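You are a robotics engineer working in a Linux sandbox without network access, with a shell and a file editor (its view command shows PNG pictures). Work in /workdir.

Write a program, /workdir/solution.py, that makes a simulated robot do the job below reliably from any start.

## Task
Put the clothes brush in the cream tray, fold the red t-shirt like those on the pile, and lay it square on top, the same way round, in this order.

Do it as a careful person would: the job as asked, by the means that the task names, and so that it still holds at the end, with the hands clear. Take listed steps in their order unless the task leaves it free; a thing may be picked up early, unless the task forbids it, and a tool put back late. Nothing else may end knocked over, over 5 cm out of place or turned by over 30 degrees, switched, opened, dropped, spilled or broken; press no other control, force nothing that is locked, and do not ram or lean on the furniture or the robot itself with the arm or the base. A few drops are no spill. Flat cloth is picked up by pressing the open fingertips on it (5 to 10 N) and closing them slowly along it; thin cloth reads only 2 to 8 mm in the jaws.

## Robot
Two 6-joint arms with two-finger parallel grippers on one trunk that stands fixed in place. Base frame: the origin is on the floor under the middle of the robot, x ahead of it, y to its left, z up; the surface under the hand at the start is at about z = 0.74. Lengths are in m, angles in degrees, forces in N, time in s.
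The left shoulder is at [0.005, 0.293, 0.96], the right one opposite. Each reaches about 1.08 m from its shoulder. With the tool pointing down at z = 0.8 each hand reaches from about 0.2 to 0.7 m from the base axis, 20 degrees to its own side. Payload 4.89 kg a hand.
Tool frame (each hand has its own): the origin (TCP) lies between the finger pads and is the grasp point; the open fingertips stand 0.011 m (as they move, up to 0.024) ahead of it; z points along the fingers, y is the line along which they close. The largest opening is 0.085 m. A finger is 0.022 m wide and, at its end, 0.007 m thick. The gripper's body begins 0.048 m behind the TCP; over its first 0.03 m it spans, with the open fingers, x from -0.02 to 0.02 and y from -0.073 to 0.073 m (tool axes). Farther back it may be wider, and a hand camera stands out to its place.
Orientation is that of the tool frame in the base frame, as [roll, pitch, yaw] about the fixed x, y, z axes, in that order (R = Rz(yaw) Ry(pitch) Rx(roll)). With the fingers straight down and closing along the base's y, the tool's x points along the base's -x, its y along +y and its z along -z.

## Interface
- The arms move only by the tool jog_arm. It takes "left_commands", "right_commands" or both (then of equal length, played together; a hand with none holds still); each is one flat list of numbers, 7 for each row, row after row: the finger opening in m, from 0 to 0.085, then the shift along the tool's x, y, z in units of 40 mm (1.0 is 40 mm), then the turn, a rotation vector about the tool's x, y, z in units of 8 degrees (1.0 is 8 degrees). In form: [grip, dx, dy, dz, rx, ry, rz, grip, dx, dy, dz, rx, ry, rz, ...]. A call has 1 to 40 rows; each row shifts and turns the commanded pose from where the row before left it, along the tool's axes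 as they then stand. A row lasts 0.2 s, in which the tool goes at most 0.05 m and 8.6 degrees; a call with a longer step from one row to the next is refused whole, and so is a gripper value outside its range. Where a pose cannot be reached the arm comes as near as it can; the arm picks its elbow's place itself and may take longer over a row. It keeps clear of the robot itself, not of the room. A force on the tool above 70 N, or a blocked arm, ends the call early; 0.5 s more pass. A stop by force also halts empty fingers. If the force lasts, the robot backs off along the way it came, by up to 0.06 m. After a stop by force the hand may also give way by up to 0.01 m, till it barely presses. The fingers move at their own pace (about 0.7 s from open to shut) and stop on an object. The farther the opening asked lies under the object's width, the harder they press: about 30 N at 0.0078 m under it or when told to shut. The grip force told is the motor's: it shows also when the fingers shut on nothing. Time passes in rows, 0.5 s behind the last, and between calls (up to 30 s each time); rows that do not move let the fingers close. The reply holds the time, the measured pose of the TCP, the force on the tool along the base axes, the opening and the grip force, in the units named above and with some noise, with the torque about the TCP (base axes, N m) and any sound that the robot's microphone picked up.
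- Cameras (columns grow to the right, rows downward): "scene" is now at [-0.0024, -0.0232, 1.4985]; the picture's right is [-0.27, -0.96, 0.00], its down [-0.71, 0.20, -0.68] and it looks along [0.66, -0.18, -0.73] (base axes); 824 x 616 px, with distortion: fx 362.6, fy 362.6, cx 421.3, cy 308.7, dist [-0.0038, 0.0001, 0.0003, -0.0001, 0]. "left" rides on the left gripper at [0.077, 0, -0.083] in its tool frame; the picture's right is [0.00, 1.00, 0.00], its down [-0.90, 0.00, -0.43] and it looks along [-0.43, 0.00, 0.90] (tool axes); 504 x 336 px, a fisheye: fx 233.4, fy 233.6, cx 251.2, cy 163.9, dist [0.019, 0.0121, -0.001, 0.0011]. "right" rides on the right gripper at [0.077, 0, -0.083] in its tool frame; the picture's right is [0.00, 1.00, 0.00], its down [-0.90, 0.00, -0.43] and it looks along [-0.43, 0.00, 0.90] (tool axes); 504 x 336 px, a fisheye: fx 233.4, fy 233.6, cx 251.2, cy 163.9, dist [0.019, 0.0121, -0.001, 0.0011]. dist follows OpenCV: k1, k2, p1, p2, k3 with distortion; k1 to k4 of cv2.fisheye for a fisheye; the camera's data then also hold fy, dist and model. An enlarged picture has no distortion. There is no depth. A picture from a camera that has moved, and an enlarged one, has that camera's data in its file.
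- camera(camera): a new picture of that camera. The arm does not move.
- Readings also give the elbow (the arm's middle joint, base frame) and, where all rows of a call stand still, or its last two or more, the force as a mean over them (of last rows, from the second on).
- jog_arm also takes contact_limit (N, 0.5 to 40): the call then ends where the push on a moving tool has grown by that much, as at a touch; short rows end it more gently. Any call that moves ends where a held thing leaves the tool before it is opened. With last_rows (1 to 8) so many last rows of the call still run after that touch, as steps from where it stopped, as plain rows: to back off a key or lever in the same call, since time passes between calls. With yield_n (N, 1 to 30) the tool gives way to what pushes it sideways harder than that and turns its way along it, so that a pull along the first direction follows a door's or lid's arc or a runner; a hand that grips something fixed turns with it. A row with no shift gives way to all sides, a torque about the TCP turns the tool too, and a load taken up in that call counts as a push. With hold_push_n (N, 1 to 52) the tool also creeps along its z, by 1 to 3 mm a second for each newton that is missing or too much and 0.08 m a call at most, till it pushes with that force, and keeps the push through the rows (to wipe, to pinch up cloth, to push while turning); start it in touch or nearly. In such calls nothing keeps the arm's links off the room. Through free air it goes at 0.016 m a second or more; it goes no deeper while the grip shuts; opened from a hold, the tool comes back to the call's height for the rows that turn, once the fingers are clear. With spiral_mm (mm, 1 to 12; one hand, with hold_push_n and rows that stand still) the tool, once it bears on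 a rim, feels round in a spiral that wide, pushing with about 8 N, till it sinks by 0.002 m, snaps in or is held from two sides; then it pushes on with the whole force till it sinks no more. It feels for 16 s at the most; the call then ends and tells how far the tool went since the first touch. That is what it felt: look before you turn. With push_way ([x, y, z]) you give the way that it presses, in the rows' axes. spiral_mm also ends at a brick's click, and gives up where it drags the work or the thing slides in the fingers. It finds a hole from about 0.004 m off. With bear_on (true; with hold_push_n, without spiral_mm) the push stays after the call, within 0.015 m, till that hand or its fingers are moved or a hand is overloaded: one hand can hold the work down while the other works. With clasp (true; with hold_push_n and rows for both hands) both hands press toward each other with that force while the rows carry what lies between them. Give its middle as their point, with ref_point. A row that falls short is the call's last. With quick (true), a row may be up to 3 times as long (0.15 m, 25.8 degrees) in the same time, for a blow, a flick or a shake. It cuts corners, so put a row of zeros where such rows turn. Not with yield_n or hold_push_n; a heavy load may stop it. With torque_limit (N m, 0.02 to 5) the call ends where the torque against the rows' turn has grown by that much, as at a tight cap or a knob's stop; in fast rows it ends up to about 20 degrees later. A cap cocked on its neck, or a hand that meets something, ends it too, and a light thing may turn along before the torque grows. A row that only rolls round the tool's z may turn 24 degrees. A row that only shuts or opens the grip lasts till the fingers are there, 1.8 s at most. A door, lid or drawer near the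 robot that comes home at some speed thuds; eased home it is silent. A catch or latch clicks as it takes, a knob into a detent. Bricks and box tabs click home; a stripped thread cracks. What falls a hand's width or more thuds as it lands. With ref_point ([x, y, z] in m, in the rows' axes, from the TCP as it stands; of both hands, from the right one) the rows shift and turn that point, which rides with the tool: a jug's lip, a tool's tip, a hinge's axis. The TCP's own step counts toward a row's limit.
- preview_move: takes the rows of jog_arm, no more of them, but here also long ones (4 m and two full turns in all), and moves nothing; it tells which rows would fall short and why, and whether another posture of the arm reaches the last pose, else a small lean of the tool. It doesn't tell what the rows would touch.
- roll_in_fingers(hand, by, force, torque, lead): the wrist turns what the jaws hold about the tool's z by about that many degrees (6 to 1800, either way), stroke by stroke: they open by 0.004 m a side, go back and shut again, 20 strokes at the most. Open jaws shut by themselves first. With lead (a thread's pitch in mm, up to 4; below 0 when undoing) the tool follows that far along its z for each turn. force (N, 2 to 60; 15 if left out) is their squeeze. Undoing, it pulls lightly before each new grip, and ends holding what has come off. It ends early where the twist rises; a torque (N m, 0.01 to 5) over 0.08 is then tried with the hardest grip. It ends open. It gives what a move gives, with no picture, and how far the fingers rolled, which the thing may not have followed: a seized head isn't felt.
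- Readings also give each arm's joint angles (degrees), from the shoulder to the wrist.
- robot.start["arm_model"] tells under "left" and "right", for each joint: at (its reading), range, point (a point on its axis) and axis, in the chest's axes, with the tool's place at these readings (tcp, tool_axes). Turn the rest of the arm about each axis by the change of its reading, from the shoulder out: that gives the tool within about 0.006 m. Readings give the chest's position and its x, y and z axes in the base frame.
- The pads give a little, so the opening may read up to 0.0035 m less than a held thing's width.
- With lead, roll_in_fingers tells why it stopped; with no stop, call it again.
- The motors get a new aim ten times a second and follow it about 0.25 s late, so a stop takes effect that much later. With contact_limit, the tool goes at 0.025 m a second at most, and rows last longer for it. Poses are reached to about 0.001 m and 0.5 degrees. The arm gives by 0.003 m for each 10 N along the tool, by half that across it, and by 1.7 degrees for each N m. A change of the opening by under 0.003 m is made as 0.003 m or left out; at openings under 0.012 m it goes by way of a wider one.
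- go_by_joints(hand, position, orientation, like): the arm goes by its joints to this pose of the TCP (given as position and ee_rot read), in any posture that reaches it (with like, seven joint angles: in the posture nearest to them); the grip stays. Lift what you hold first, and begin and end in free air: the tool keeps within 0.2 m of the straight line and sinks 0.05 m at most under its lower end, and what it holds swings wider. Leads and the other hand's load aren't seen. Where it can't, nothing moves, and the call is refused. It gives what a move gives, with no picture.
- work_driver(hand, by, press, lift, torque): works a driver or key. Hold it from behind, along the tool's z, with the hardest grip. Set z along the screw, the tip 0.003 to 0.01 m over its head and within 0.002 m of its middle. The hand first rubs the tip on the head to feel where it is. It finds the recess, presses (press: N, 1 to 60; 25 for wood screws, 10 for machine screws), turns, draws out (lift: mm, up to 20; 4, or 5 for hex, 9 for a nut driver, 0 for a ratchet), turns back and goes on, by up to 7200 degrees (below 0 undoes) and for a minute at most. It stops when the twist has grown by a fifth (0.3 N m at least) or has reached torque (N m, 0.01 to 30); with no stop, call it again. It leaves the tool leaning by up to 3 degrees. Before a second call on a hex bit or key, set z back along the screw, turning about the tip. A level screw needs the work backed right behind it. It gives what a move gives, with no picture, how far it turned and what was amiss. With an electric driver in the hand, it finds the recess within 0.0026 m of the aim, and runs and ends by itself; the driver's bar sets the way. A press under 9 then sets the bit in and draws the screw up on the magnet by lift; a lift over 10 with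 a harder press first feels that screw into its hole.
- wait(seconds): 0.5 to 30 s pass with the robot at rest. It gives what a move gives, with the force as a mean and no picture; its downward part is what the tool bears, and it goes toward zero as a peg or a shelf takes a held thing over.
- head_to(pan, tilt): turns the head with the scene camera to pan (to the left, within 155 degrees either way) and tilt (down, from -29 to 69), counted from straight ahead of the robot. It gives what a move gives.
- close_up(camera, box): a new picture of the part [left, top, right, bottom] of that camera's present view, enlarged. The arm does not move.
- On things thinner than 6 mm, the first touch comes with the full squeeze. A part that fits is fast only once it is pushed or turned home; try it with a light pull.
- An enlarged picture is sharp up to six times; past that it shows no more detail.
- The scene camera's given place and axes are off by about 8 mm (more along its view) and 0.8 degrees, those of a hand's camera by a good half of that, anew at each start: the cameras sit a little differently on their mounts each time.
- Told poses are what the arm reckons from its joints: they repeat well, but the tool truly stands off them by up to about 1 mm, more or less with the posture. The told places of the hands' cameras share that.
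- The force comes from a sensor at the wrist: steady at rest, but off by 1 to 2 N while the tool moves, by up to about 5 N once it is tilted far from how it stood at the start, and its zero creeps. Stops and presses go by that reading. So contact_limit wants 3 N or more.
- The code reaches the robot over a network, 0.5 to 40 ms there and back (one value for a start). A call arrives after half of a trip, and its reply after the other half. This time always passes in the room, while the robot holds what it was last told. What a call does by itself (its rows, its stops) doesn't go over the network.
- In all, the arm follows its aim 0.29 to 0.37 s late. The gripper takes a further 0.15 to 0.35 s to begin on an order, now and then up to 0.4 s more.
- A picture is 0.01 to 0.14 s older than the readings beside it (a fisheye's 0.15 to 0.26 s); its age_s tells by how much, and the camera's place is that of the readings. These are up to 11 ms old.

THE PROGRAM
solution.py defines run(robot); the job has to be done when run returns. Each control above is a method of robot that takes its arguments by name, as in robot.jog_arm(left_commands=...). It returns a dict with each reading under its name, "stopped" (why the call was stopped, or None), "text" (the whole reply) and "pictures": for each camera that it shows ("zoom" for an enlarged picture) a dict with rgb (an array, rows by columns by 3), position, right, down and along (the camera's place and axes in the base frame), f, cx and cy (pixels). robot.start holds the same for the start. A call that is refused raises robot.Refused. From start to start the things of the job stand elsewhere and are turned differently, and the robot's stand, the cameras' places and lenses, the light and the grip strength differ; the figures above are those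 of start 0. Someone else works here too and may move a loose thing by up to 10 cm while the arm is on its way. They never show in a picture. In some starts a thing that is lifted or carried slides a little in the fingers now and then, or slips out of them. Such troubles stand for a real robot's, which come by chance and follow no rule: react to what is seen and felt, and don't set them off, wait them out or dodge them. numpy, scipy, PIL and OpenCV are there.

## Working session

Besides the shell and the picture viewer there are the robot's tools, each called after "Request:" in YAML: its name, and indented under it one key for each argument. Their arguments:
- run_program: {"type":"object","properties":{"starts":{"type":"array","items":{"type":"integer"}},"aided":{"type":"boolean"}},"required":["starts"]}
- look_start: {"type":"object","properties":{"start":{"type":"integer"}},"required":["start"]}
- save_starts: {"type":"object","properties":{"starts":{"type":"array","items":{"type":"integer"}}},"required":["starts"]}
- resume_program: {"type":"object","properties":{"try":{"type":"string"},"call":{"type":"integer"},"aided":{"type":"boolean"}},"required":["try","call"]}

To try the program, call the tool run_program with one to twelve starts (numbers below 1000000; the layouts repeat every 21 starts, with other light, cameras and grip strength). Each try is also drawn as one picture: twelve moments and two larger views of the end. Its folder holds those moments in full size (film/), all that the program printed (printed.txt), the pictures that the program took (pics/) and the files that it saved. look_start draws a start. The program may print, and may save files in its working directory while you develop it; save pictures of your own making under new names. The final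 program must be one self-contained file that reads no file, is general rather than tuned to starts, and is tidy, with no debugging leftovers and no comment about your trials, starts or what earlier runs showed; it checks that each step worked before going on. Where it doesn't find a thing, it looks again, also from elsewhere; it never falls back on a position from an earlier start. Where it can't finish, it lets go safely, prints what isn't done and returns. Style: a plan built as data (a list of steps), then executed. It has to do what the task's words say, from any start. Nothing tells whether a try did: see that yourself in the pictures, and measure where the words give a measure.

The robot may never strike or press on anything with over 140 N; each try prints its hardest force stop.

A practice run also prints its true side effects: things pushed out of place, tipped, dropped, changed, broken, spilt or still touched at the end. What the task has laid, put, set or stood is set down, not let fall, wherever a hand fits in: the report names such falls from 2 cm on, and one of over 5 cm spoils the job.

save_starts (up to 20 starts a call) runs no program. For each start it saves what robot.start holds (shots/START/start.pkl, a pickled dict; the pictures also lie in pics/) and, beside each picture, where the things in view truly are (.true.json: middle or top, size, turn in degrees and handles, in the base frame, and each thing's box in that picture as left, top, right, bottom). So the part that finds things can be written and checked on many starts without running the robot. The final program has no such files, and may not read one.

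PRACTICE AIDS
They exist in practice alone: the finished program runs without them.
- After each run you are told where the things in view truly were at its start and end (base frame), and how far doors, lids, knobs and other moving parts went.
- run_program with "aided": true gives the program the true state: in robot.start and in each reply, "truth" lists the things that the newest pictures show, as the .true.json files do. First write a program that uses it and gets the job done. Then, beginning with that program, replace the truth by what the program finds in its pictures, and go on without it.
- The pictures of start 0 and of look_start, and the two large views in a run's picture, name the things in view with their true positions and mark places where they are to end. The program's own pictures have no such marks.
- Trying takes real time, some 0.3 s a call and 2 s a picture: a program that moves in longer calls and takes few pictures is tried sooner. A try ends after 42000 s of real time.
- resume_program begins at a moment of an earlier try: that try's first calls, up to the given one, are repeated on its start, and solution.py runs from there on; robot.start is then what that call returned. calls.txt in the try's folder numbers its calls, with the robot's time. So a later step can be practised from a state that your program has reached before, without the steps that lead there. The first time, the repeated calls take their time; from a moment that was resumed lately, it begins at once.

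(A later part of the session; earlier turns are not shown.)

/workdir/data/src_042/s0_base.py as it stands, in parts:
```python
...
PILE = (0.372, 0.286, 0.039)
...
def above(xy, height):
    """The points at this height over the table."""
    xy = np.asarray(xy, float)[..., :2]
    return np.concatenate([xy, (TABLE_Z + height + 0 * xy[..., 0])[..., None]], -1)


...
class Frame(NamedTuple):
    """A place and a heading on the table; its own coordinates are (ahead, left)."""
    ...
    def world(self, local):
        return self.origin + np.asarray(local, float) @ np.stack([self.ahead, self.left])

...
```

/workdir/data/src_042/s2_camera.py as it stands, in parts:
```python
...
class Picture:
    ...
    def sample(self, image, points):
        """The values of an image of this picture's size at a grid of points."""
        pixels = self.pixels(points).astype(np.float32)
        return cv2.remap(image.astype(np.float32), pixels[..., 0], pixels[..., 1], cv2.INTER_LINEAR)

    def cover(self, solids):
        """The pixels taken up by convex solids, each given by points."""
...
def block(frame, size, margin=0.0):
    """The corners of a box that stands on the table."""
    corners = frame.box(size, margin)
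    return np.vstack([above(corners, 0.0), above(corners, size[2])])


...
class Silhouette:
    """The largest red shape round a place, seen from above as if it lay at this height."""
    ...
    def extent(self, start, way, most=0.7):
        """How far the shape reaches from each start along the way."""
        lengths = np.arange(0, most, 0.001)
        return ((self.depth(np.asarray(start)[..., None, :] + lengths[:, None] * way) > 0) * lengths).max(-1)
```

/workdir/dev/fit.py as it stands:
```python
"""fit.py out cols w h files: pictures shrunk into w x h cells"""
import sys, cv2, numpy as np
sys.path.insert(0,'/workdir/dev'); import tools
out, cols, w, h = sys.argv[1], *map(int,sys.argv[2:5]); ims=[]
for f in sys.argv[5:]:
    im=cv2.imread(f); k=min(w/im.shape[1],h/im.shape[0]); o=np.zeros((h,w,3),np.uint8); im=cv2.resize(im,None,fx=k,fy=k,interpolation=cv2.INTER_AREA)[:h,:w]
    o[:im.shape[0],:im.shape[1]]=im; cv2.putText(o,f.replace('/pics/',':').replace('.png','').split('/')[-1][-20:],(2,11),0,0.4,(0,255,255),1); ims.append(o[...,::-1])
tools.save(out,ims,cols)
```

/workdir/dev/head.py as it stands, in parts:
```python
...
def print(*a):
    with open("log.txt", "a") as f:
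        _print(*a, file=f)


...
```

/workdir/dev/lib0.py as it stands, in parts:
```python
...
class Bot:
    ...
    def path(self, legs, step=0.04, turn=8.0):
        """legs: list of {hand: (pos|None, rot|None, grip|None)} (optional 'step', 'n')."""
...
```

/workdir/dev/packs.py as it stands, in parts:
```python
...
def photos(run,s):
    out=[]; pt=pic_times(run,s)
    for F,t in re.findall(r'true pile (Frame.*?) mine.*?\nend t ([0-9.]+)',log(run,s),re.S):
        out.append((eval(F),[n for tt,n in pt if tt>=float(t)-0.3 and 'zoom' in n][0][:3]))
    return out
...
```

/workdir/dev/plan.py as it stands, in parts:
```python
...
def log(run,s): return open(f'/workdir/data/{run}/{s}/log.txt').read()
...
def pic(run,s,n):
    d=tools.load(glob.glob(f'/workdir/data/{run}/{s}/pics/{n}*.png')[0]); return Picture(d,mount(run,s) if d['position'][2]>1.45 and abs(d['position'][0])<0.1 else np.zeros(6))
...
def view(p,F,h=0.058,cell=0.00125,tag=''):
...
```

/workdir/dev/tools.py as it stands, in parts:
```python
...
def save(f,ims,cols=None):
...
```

```bash
cd /workdir && ls runs/042_start28 runs/042_start28/film; ls data/042/28/pics/*.png | tail -16 | xargs -n1 basename | tr '\n' ' '; cat runs/042_start28/*.txt | grep -v "^[0-9]* " | tail -20 | cut -c1-400
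```

```text
runs/042_start28:
calls.txt
film
film.png
log.txt
pics
printed.txt
solution.py

runs/042_start28/film:
00_0s.png
01_26s.png
02_53s.png
03_88s.png
04_113s.png
05_147s.png
06_183s.png
07_225s.png
08_271s.png
09_329s.png
10_334s.png
11_353s.png
150_scene.png 156_zoom.png 157_scene.png 161_zoom.png 162_scene.png 164_zoom.png 173_scene.png 175_scene.png 194_zoom.png 195_scene.png 196_scene.png 198_zoom.png 200_zoom.png 201_scene.png 206_zoom.png 207_scene.png PILES []
push right 0.012 -0.017 0.0 30.0 cost 1
STOPPED 267.2 stopped in row 3 (right hand): the held thing left the tool; the commanded pose is now the measured one ['stopped in row 3 (right hand): the held thing left the tool; the commanded pose is now the measured one']
PILES []
== fold_onto_pile 271.1
pinch {'left': (20, 20, 'z 0.0015', 8.0, 0.0071, 13.2), 'right': (20, 0, 'z 0.0015', 6.2, 0.0068, 12.3)} 280.1
taut 0.291 T 4.5 283.8
side hold w 0.291 T 4.2 t 289.2 real 3482 | l [0.691, -0.196, 1.284] y-49 t[29.0, -31.0] F[4.1, -4.2, 1.5] o0.0047 g26.8 | r [0.872, -0.429, 1.286] y-49 t[33.0, 24.0] F[-1.8, 1.8, -0.1] o0.0065 g11.8
turn t 294.5 real 3603 | l [0.274, -0.571, 1.071] y-49 t[-33.0, -75.0] F[5.6, -3.5, 1.0] o0.0043 g26.8 | r [0.461, -0.795, 1.081] y-49 t[-30.0, -28.0] F[-5.0, 5.7, -0.7] o0.0059 g10.8
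== pat_down 301.4
== top_view 330.6
true pile Frame(origin=array([ 0.511, -0.569]), yaw=-48.68361479894037) mine Frame(origin=array([ 0.511, -0.569]), yaw=-48.68361479894037)
end t 333.9 real 4091 | l [0.718, 0.04, 1.019] y-30 t[-0.0, -0.0] F[0.2, -0.3, 0.7] o0.0251 g0.1 | r [0.44, -0.201, 1.14] y30 t[0.0, 0.0] F[-0.9, -0.3, 0.0] o0.0301 g0.2
== check_fold 333.9
check [-0.011 -0.   ] turn -3.9 overhang 0.00009 pleats 0.000000
== push_pile_back 335.1
PILES []
push right -0.317 0.044 0.0 30.0 cost 1
PILES []
The brush is in the tray, and the shirt lies folded on the pile.
```

```bash
cd /workdir && python3 dev/fit.py /tmp/m.png 3 620 470 data/042/28/pics/150_scene.png data/042/28/pics/157_scene.png data/042/28/pics/162_scene.png data/042/28/pics/200_zoom.png data/042/28/pics/206_zoom.png runs/042_start28/film/11_353s.png
```

```text
(no output)
```

View /tmp/m.png

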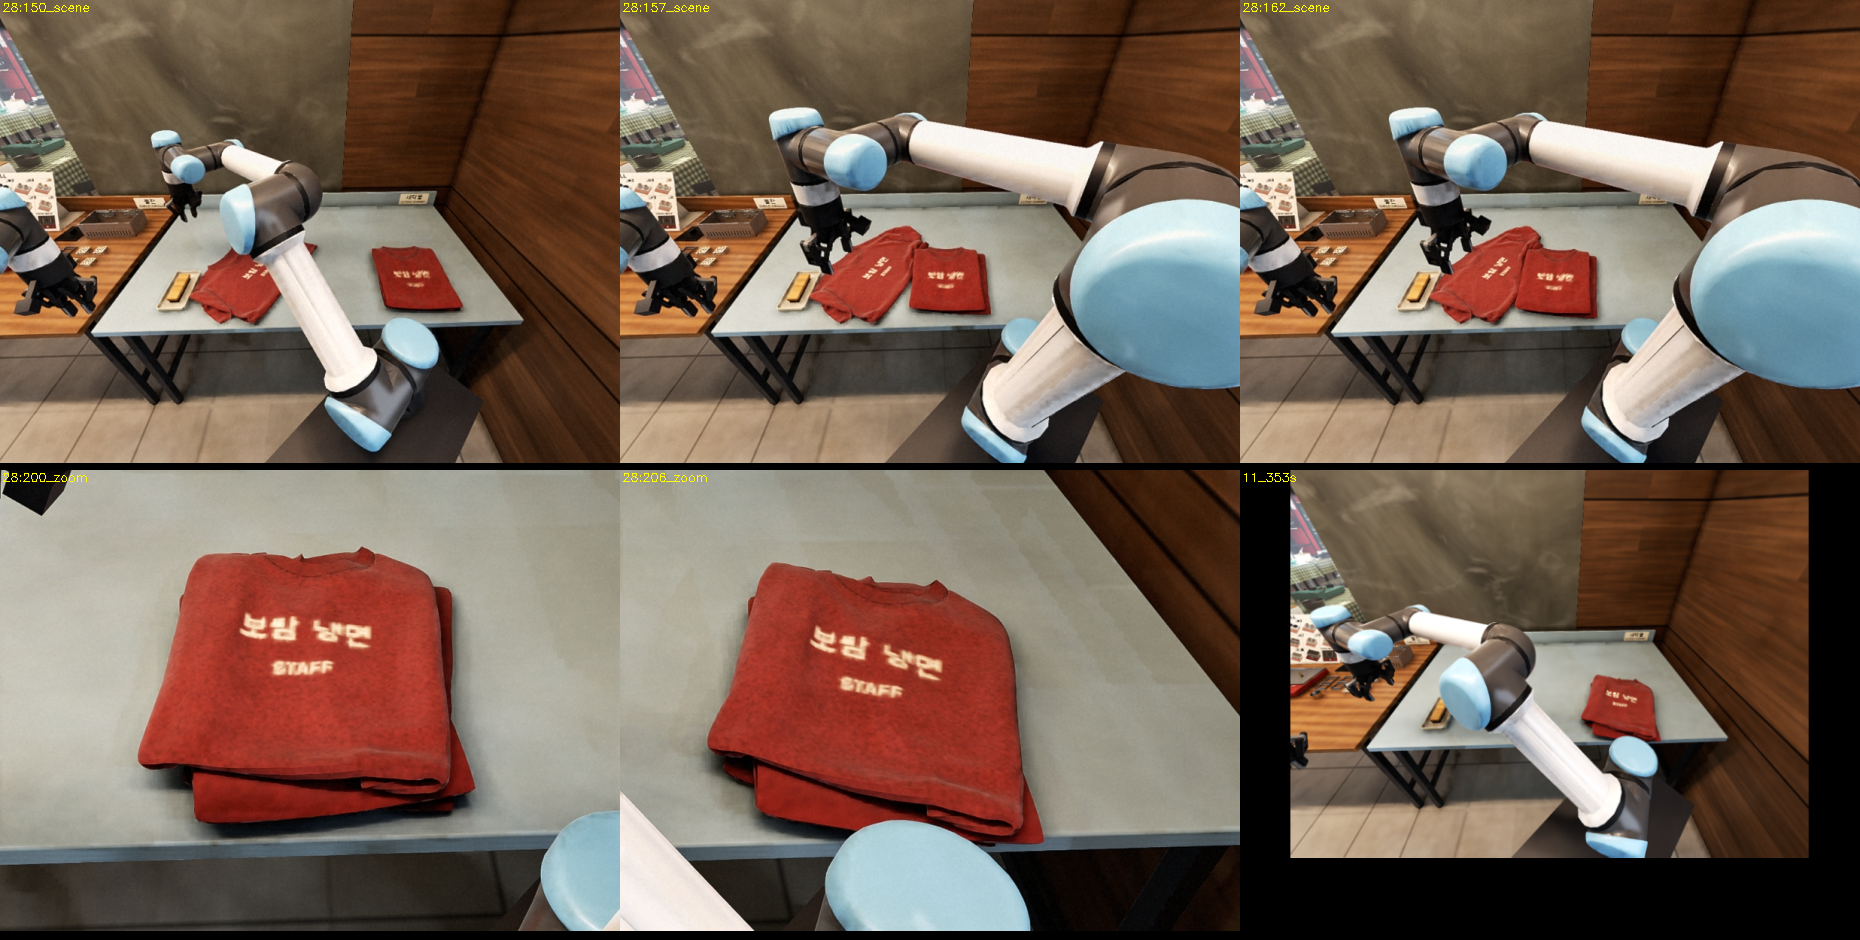

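```bash
cd /workdir && cat dev/packs.py; cat dev/e19.py | head -60; for s in 175 7 196 154 0 21 168; do echo $s; grep -A1 "^end t" data/042/$s/log.txt | tail -1 | cut -c1-260; grep "^check" data/042/$s/log.txt; done; python3 dev/packs.py 042 175 7 196 154 0 21 168 28
```

```text
"""packs.py run start... : rectified packet views taken by the photo step"""
import sys; sys.path.insert(0,'/workdir/dev')
from plan import *
def pic_times(run,s):
    calls=[c.split() for c in open(f'/workdir/data/{run}/{s}/calls.txt').read().strip().split('\n')]
    names=[os.path.basename(f) for f in sorted(glob.glob(f'/workdir/data/{run}/{s}/pics/*.png'))]
    calls=[c for c in calls if c[3] in('close_up','camera')]
    names=names[-len(calls):]
    return [(float(c[1]),n) for c,n in zip(calls,names)]
def photos(run,s):
    out=[]; pt=pic_times(run,s)
    for F,t in re.findall(r'true pile (Frame.*?) mine.*?\nend t ([0-9.]+)',log(run,s),re.S):
        out.append((eval(F),[n for tt,n in pt if tt>=float(t)-0.3 and 'zoom' in n][0][:3]))
    return out
if __name__=='__main__':
  run=sys.argv[1]; ims=[]
  for s in sys.argv[2:]:
    for F,n in photos(run,s): ims.append(view(pic(run,s,n),F,tag=f'{s}:{n}'))
  tools.save('/tmp/m.png',ims,min(len(ims),5))


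def top_view(job):
    pile = job.pile
    job.eyes.clear_view(block(pile, PILE, 0.1))
    T = job.arms.robot.camera(camera="scene").get("truth", [])
    for t in T:
        if t["name"] == "folded red t-shirt" and t["centre"][2] > 0.76:
            pile = Frame(np.array(t["centre"][:2]), t["yaw"] + 90)
    print("true pile", pile, "mine", job.pile)
    tell(job, "end", pile)


PLAN.insert(-1, Step("photo", top_view))
MOST_SETBACKS = 1
175
     truth [[0.098, 0.035, 0.041], [0.057, -0.028, 0.045], [0.039, 0.046, 0.04], [0.043, 0.019, 0.048], [0.176, 0.002, 0.041]] 0.32 0.818 [[0.151, 0.148], [-0.178, 0.126], [-0.17, -0.148], [0.159, -0.142]]
check [-0.019  0.006] turn -10.9 overhang 0.00000 pleats 0.000002
7
     truth [[0.097, 0.052, 0.041], [0.107, -0.042, 0.05], [0.031, 0.051, 0.04], [0.062, 0.019, 0.043], [0.174, -0.009, 0.041]] 0.31 0.818 [[-0.187, 0.125], [-0.174, -0.145], [0.164, -0.143], [0.154, 0.146]]
check [-0.023 -0.004] turn -2.1 overhang 0.00000 pleats 0.000000
196
     truth [[0.118, 0.059, 0.048], [0.103, -0.047, 0.043], [0.045, 0.032, 0.04], [0.051, 0.016, 0.045], [0.179, 0.006, 0.041]] 0.32 0.815 [[-0.179, 0.137], [-0.168, -0.153], [0.162, -0.151], [0.162, 0.149]]
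check [-0.015  0.005] turn -3.7 overhang 0.00000 pleats 0.000000
154
     truth [[0.104, 0.072, 0.05], [-0.006, -0.048, 0.058], [0.026, 0.042, 0.04], [0.05, 0.006, 0.05], [0.185, -0.01, 0.04]] 0.33 0.823 [[0.158, 0.148], [-0.177, 0.144], [-0.188, -0.146], [0.161, -0.141]]
check [-0.018  0.006] turn 2.3 overhang 0.00000 pleats 0.000000
0
     truth [[0.116, 0.074, 0.046], [0.094, -0.031, 0.049], [0.036, 0.044, 0.04], [0.024, 0.033, 0.046], [0.177, 0.013, 0.041]] 0.32 0.812 [[0.156, 0.154], [-0.18, 0.144], [-0.175, -0.145], [0.154, -0.145]]
check [-0.024  0.008] turn 8.0 overhang 0.00000 pleats 0.000000
21
     truth [[0.124, 0.08, 0.048], [0.084, -0.032, 0.044], [0.03, 0.049, 0.04], [0.051, 0.031, 0.04], [0.179, 0.006, 0.041]] 0.32 0.812 [[0.161, 0.16], [-0.173, 0.147], [-0.186, -0.144], [0.158, -0.136]]
check [-0.023  0.005] turn -3.5 overhang 0.00000 pleats 0.000000
168
     truth [[0.122, 0.077, 0.047], [0.08, -0.03, 0.04], [0.013, 0.045, 0.04], [0.058, 0.028, 0.04], [0.172, 0.01, 0.041]] 0.32 0.813 [[0.155, 0.153], [-0.177, 0.151], [-0.198, -0.141], [0.138, -0.141]]
check [-0.029  0.014] turn -3.5 overhang 0.00000 pleats 0.000000
```

View /tmp/m.png

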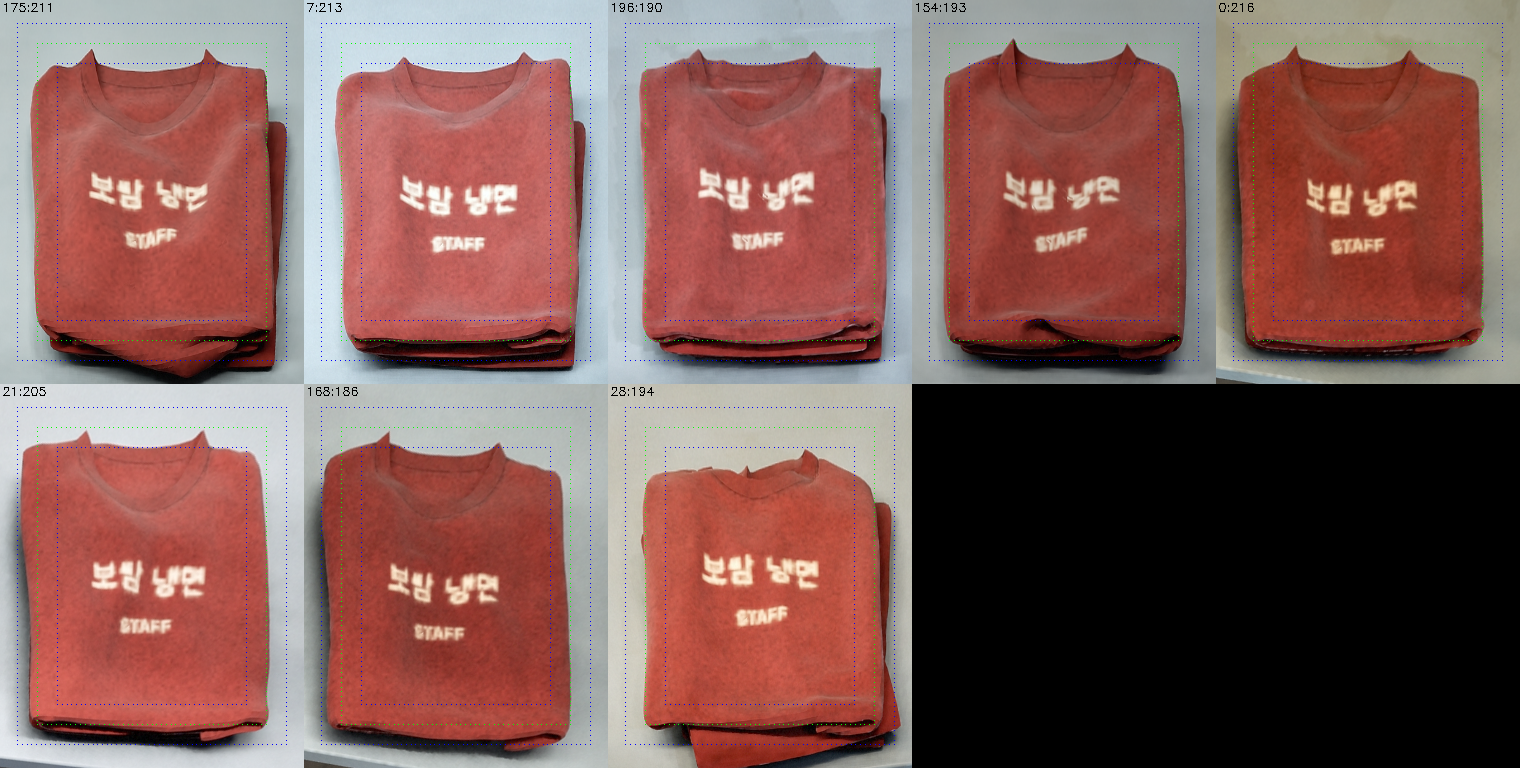

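```bash
cd /workdir && cat dev/plan.py | head -60; cat src/s2_camera.py | sed -n 1,182p
```

```text
"""plan.py run start:pic ... : rectified views in the true pile frame (from the log), pile outline and +-2.5 cm"""
import sys, os, re, glob, numpy as np, cv2
sys.path.insert(0,'/workdir/dev'); os.chdir('/tmp')
import tools
G={}; exec(open('/workdir/solution.py').read(),G); globals().update({k:v for k,v in G.items() if k not in('print',)})
from numpy import array
def log(run,s): return open(f'/workdir/data/{run}/{s}/log.txt').read()
def mount(run,s): return np.array(eval(re.search(r'^mount (\[.*?\])',log(run,s) if '\nmount' in log(run,s) else log('027',s),re.M)[1]))
def pic(run,s,n):
    d=tools.load(glob.glob(f'/workdir/data/{run}/{s}/pics/{n}*.png')[0]); return Picture(d,mount(run,s) if d['position'][2]>1.45 and abs(d['position'][0])<0.1 else np.zeros(6))
def true_pile(run,s): return eval(re.findall(r'true pile (Frame.*?) mine',log(run,s))[-1])
def view(p,F,h=0.058,cell=0.00125,tag=''):
    a,l=np.meshgrid(np.arange(0.24,-0.24,-cell),np.arange(0.19,-0.19,-cell),indexing='ij')
    g=above(F.world(np.stack([a,l],-1)),h)
    im=np.stack([p.sample(p.data['rgb'][...,c],g) for c in range(3)],-1); im=(255*(im/255.)**0.75).astype(np.uint8).copy()
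    for m,c in((0,(0,255,0)),(0.025,(0,0,255)),(-0.025,(0,0,255))):
        q=subdivided(F.local(F.box(PILE,m)),0.006)
        for x,y in q: cv2.circle(im,(int((0.19-y)/cell),int((0.24-x)/cell)),0,c,-1)
    cv2.putText(im,tag,(2,11),0,0.4,(0,0,0),1)
    return im
if __name__=='__main__':
    run=sys.argv[1]; ims=[]
    for a in sys.argv[2:]:
        s,n=a.split(':'); ims.append(view(pic(run,s,n),true_pile(run,s),tag=a))
    tools.save('/tmp/m.png',ims,min(len(ims),5 if len(ims)!=6 else 3))


# ---------------------------------------------------------------- pictures

class Picture:
    """A picture with its camera, whose told place is put right by a small turn and shift (mount)."""

    def __init__(self, data, mount=np.zeros(6), arm_balls=()):
        self.data = data
        self.arm_balls = arm_balls
        told = np.stack([data["right"], data["down"], data["along"]], 1)
        self.axes = told @ Rotation.from_rotvec(mount[:3]).as_matrix()
        self.position = np.asarray(data["position"]) + told @ mount[3:]
        self.shape = data["rgb"].shape[:2]

    def pixels(self, points):
        d = self.data
        x, y, z = np.moveaxis((np.asarray(points, float) - self.position) @ self.axes, -1, 0)
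        a, b = x / np.maximum(z, 1e-3), y / np.maximum(z, 1e-3)
        if d.get("model") == "fisheye":
            off_axis = np.hypot(x, y) + 1e-12
            angle = np.arctan2(off_axis, z)
            scale = angle * np.polyval([*d["dist"][::-1], 1], angle ** 2) / off_axis
            a, b = x * scale, y * scale
        elif d.get("dist") is not None:
            k1, k2, p1, p2, k3 = d["dist"]
            a, b = np.clip(a, -20, 20), np.clip(b, -20, 20)
            r2 = np.minimum(a * a + b * b, 3)
            radial = np.polyval([k3, k2, k1, 1], r2)
            a, b = a * radial + 2 * p1 * a * b + p2 * (r2 + 2 * a * a), b * radial + p1 * (r2 + 2 * b * b) + 2 * p2 * a * b
        return np.clip(np.stack([d["cx"] + d["f"] * a, d["cy"] + d.get("fy", d["f"]) * b], -1), -3e4, 3e4)

    def span(self, length, xy):
        """About how many pixels this length takes up at a place on the table."""
        return round(length * self.data["f"] / norm(above(xy, 0.0) - self.position))

    def sample(self, image, points):
        """The values of an image of this picture's size at a grid of points."""
        pixels = self.pixels(points).astype(np.float32)
        return cv2.remap(image.astype(np.float32), pixels[..., 0], pixels[..., 1], cv2.INTER_LINEAR)

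    def cover(self, solids):
        """The pixels taken up by convex solids, each given by points."""
        mask = np.zeros(self.shape, np.uint8)
        for points in solids:
            points = points[(points - self.position) @ self.axes[:, 2] > 0.02]
            if len(points):
                cv2.fillConvexPoly(mask, cv2.convexHull(self.pixels(points).astype(np.int32)), 1)
        return mask > 0

    @cached_property
    def channels(self):
        """The logarithms of red, green and blue."""
        return np.moveaxis(np.log(cv2.GaussianBlur(self.data["rgb"].astype(np.float32), (0, 0), 0.8) + 4), 2, 0)

    @cached_property
    def hidden(self):
        """The pixels that the arms may take up."""
        rims = []
        for balls in self.arm_balls:
            for middle, radius in zip(balls, BALL_RADII + 0.012):
                across = np.linalg.svd((middle - self.position)[None])[2][1:]
                rims.append(middle + radius * unit(np.arange(0, 360, 30)) @ across)
        return self.cover(rims)

    @cached_property
    def red(self):
        r, g, b = self.channels
        return (r - g - 1.2 * np.maximum(g - b, 0) > 0.4) & (r > np.log(22))


def block(frame, size, margin=0.0):
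    """The corners of a box that stands on the table."""
    corners = frame.box(size, margin)
    return np.vstack([above(corners, 0.0), above(corners, size[2])])


def share_hidden(eye, points, postures, balls=slice(None)):
    """For each posture of an arm, the share of the points that it hides from the eye."""
    lengths = norm(points - eye)
    middles = postures[:, balls] - eye
    along = middles @ ((points - eye) / lengths[:, None]).T
    nearest = np.clip(along, 0, lengths)
    squared = (middles ** 2).sum(2)[..., None] - 2 * nearest * along + nearest ** 2
    return (squared < (BALL_RADII[balls, None] + 0.02) ** 2).any(1).mean(1)


class Eyes:
    """The scene camera on the head, and the cameras on the hands."""

    def __init__(self, robot, arms):
        self.robot, self.arms = robot, arms
        self.mount = np.zeros(6)
        self.wide = self.look()

    def develop(self, data):
        return Picture(data, self.mount, [balls_at(h, self.arms.aim[h]) for h in HANDS])

    def look(self):
        self.wide = self.develop(self.robot.camera(camera="scene")["pictures"]["scene"])
        return self.wide

    def from_hand(self, hand):
        return Picture(self.robot.camera(camera=hand)["pictures"][hand])

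    def turn_to(self, point):
        way = point - self.wide.position * UP
        self.robot.head_to(pan=float(angle_of(way)), tilt=float(min(np.degrees(np.arctan2(-way[2], norm(way[:2]))), 65)))
        return self.look()

    def close_up(self, points):
        """An enlarged picture that holds all the points; the head turns if it has to."""
        size = np.array(self.wide.shape[::-1])
        pixels = self.wide.pixels(points)
        if (pixels < 0).any() or (pixels > size).any():
            pixels = self.turn_to(np.mean(points, 0)).pixels(points)
        box = np.clip([pixels.min(0), pixels.max(0)], 0, size)
        return self.develop(self.robot.close_up(camera="scene", box=[int(v) for v in box.ravel()])["pictures"]["zoom"])

    def step_aside(self, points, hands):
        """Take those of these hands aside that are low or hide one of the points, and tell whether they got there."""
        arms, options = self.arms, {}
        for hand in hands:
            now = arms.aim[hand]
            if now.pos[2] < TABLE_Z + 0.2 or share_hidden(self.wide.position, points, balls_at(hand, now)[None])[0] > 0:
                rest = resting_options(hand, now)
                options[hand] = rest._replace(cost=rest.cost + 600 * share_hidden(self.wide.position, points, arm_posture(hand, *rest[:3])[1]))
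        return not options or arms.move({h: arms.aim[h].raised_to(0.2) for h in options}, arms.choose(options, arms.aim))

    def clear_view(self, corners, hands=HANDS):
        """Take these hands out of the way, then give a close-up of the space between the corners."""
        corners = np.asarray(corners)
        points = np.unique((2 * corners[:, None] + corners).reshape(-1, 3) / 3, axis=0)
        if not self.step_aside(points, hands):
            for hand in reversed(hands):
                self.step_aside(points, [hand])
        return self.close_up(corners)


class Patch:
    """A square grid of places on the table."""

    def __init__(self, middle, half, cell):
        self.corner, self.cell = np.asarray(middle[:2]) - half, cell
        ticks = np.arange(0, 2 * half, cell)
        self.xy = self.corner + np.stack(np.meshgrid(ticks, ticks, indexing="ij"), -1)

    def read(self, values, xy):
        index = np.moveaxis((np.asarray(xy) - self.corner) / self.cell, -1, 0)
        return ndimage.map_coordinates(values, index, order=1, mode="nearest")


def largest_blob(mask):
    labels, count = ndimage.label(mask)
    return labels == 1 + np.argmax(np.bincount(labels.ravel())[1:]) if count else mask > 0


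class Silhouette:
    """The largest red shape round a place, seen from above as if it lay at this height."""

    def __init__(self, picture, middle, blind=False, height=0.005, half=0.6, table=None):
        self.patch = Patch(middle, half, 0.0025)
        mask = picture.sample(picture.red & ~np.asarray(blind), above(self.patch.xy, height)) > 0.5
        if table is not None:
            mask &= table.moved(-0.1, 0).beyond(self.patch.xy, (TABLE[0] + 0.2, TABLE[1])) < 0
        self.mask = ndimage.binary_fill_holes(largest_blob(ndimage.binary_opening(mask, np.ones((2, 2)))))
        self.points = self.patch.xy[self.mask]
        self.area = len(self.points) * self.patch.cell ** 2

    @cached_property
    def depths(self):
        inside, outside = (cv2.distanceTransform(m.astype(np.uint8), cv2.DIST_L2, 5) for m in (self.mask, ~self.mask))
        return ndimage.gaussian_filter((inside - outside).astype(float), 1.0) * self.patch.cell

    def depth(self, xy):
        """How far the places lie inside the outline; below zero outside it."""
        return self.patch.read(self.depths, xy)

    def extent(self, start, way, most=0.7):
        """How far the shape reaches from each start along the way."""
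        lengths = np.arange(0, most, 0.001)
        return ((self.depth(np.asarray(start)[..., None, :] + lengths[:, None] * way) > 0) * lengths).max(-1)
```

```bash
cd /workdir && cat > dev/near.py <<'E'
import sys; sys.path.insert(0,'/workdir/dev')
from packs import *
ims=[]
for run in ('037','038','042'):
  for s in sorted(os.listdir(f'/workdir/data/{run}'),key=int):
    L=log(run,s)
    mine=[eval(m) for m in re.findall(r'true pile Frame.*? mine (Frame.*)',L)]
    for (F,n),M in zip(photos(run,s),mine):
        p=pic(run,s,n); top=PILE[2]+0.022
        sh=Silhouette(p,M.origin,height=0.04,half=0.35)
        across=np.linspace(-0.12,0.12,13)
        e=sh.extent(M.world([(0,a) for a in across]),-M.ahead,0.3)
        along=np.linspace(-0.15,0.09,13)
        l=sh.extent(M.world([(a,0) for a in along]),M.left,0.3); r=sh.extent(M.world([(a,0) for a in along]),-M.left,0.3)
        def bulge(e,x):
            d=e-np.polyval(np.polyfit(x,e,1),x); return np.ptp(d)
        ov=[]
        shirt=Silhouette(p,M.origin,height=top,half=0.35)
        for m in (0.01,0.015,0.02,0.027):
            beside=p.red&~p.cover([block(M,(*PILE[:2],top),m)])
            ov.append(round(1e4*(shirt.mask&(p.sample(beside,above(shirt.patch.xy,top))>0.5)).sum()*shirt.patch.cell**2,1))
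        print(run,s,n,'near max %.3f bulge %.3f | left %.3f %.3f right %.3f %.3f'%(e.max(),bulge(e,across),l.max(),bulge(l,along),r.max(),bulge(r,along)),ov)
        ims.append(view(p,M,tag=f'{s} b{1000*bulge(e,across):.0f}',cell=0.0017))
tools.save('/tmp/m.png',ims,8)
E
python3 dev/near.py
```

```text
037 84 218 near max 0.260 bulge 0.015 | left 0.151 0.004 right 0.165 0.007 [47.7, 39.1, 30.9, 23.4]
037 84 337 near max 0.191 bulge 0.007 | left 0.153 0.003 right 0.153 0.006 [0.0, 0.0, 0.0, 0.0]
037 85 383 near max 0.201 bulge 0.007 | left 0.152 0.004 right 0.157 0.002 [0.0, 0.0, 0.0, 0.0]
037 88 200 near max 0.193 bulge 0.009 | left 0.152 0.004 right 0.150 0.007 [0.0, 0.0, 0.0, 0.0]
037 90 189 near max 0.177 bulge 0.016 | left 0.155 0.004 right 0.157 0.006 [0.0, 0.0, 0.0, 0.0]
037 93 195 near max 0.194 bulge 0.005 | left 0.151 0.005 right 0.153 0.003 [0.0, 0.0, 0.0, 0.0]
037 96 176 near max 0.189 bulge 0.006 | left 0.153 0.004 right 0.152 0.005 [0.0, 0.0, 0.0, 0.0]
037 98 182 near max 0.193 bulge 0.005 | left 0.153 0.004 right 0.155 0.003 [0.0, 0.0, 0.0, 0.0]
038 92 174 near max 0.195 bulge 0.009 | left 0.152 0.004 right 0.155 0.004 [0.0, 0.0, 0.0, 0.0]
038 94 192 near max 0.183 bulge 0.009 | left 0.153 0.005 right 0.153 0.004 [0.0, 0.0, 0.0, 0.0]
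038 97 190 near max 0.193 bulge 0.013 | left 0.153 0.003 right 0.152 0.003 [0.0, 0.0, 0.0, 0.0]
038 99 203 near max 0.195 bulge 0.021 | left 0.152 0.004 right 0.152 0.004 [0.0, 0.0, 0.0, 0.0]
038 100 202 near max 0.199 bulge 0.014 | left 0.153 0.002 right 0.158 0.004 [0.0, 0.0, 0.0, 0.0]
038 102 181 near max 0.190 bulge 0.011 | left 0.150 0.002 right 0.153 0.004 [0.0, 0.0, 0.0, 0.0]
038 103 188 near max 0.191 bulge 0.012 | left 0.151 0.005 right 0.154 0.006 [0.0, 0.0, 0.0, 0.0]
038 105 236 near max 0.197 bulge 0.009 | left 0.151 0.004 right 0.166 0.003 [0.0, 0.0, 0.0, 0.0]
038 105 369 near max 0.194 bulge 0.009 | left 0.153 0.002 right 0.159 0.005 [0.0, 0.0, 0.0, 0.0]
038 116 210 near max 0.196 bulge 0.010 | left 0.155 0.003 right 0.156 0.004 [0.0, 0.0, 0.0, 0.0]
042 0 216 near max 0.193 bulge 0.007 | left 0.154 0.003 right 0.157 0.004 [0.0, 0.0, 0.0, 0.0]
042 7 213 near max 0.206 bulge 0.032 | left 0.152 0.005 right 0.164 0.003 [6.0, 0.8, 0.0, 0.0]
042 21 205 near max 0.201 bulge 0.012 | left 0.156 0.007 right 0.158 0.005 [0.0, 0.0, 0.0, 0.0]
042 28 194 near max 0.233 bulge 0.061 | left 0.152 0.007 right 0.173 0.015 [29.2, 12.2, 3.8, 0.8]
042 154 193 near max 0.193 bulge 0.020 | left 0.153 0.003 right 0.156 0.003 [0.0, 0.0, 0.0, 0.0]
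042 168 186 near max 0.212 bulge 0.011 | left 0.155 0.007 right 0.158 0.002 [0.0, 0.0, 0.0, 0.0]
042 175 211 near max 0.218 bulge 0.037 | left 0.154 0.005 right 0.171 0.002 [17.8, 7.7, 1.4, 0.0]
042 196 190 near max 0.196 bulge 0.008 | left 0.152 0.005 right 0.161 0.004 [5.8, 0.0, 0.0, 0.0]
```

View /tmp/m.png

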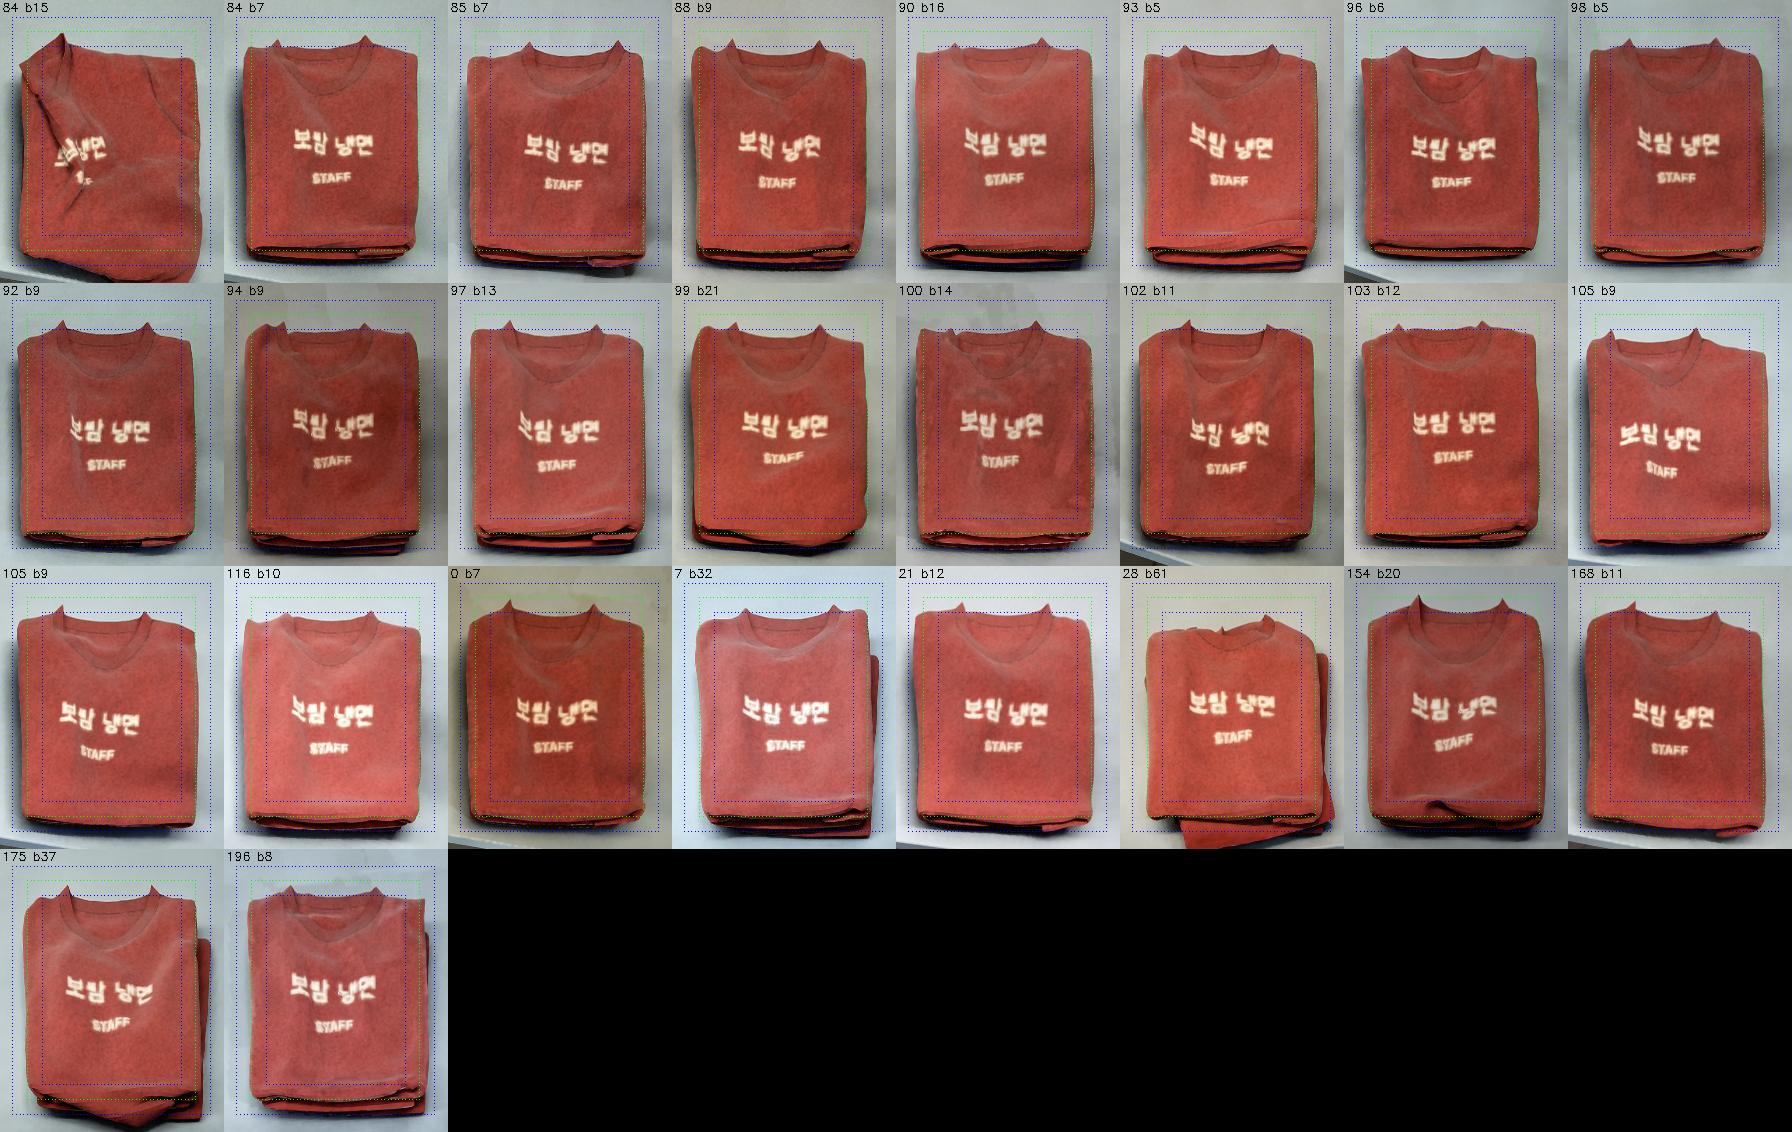

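```bash
cd /workdir && sed -i 's/for m in (0.01,0.015,0.02,0.027):/for m in (0.005,0.01,0.012,0.015):/; s/block(M,(\*PILE\[:2\],top),m)/block(M,(PILE[0],PILE[1]+2*(0.027-m),top),m)/' dev/near.py && python3 dev/near.py | awk '{print $1,$2,$(NF-3),$(NF-2),$(NF-1),$NF}' | grep -v "\[0.0, 0.0, 0.0, 0.0\]"; grep -n "^REACH\|^PILE" src/s0_base.py
```

```text
037 84 [52.9, 44.9, 41.7, 37.8]
042 28 [9.7, 5.0, 3.9, 2.2]
042 168 [0.6, 0.0, 0.0, 0.0]
22:REACH = 1.065
31:PILE = (0.372, 0.286, 0.039)
```

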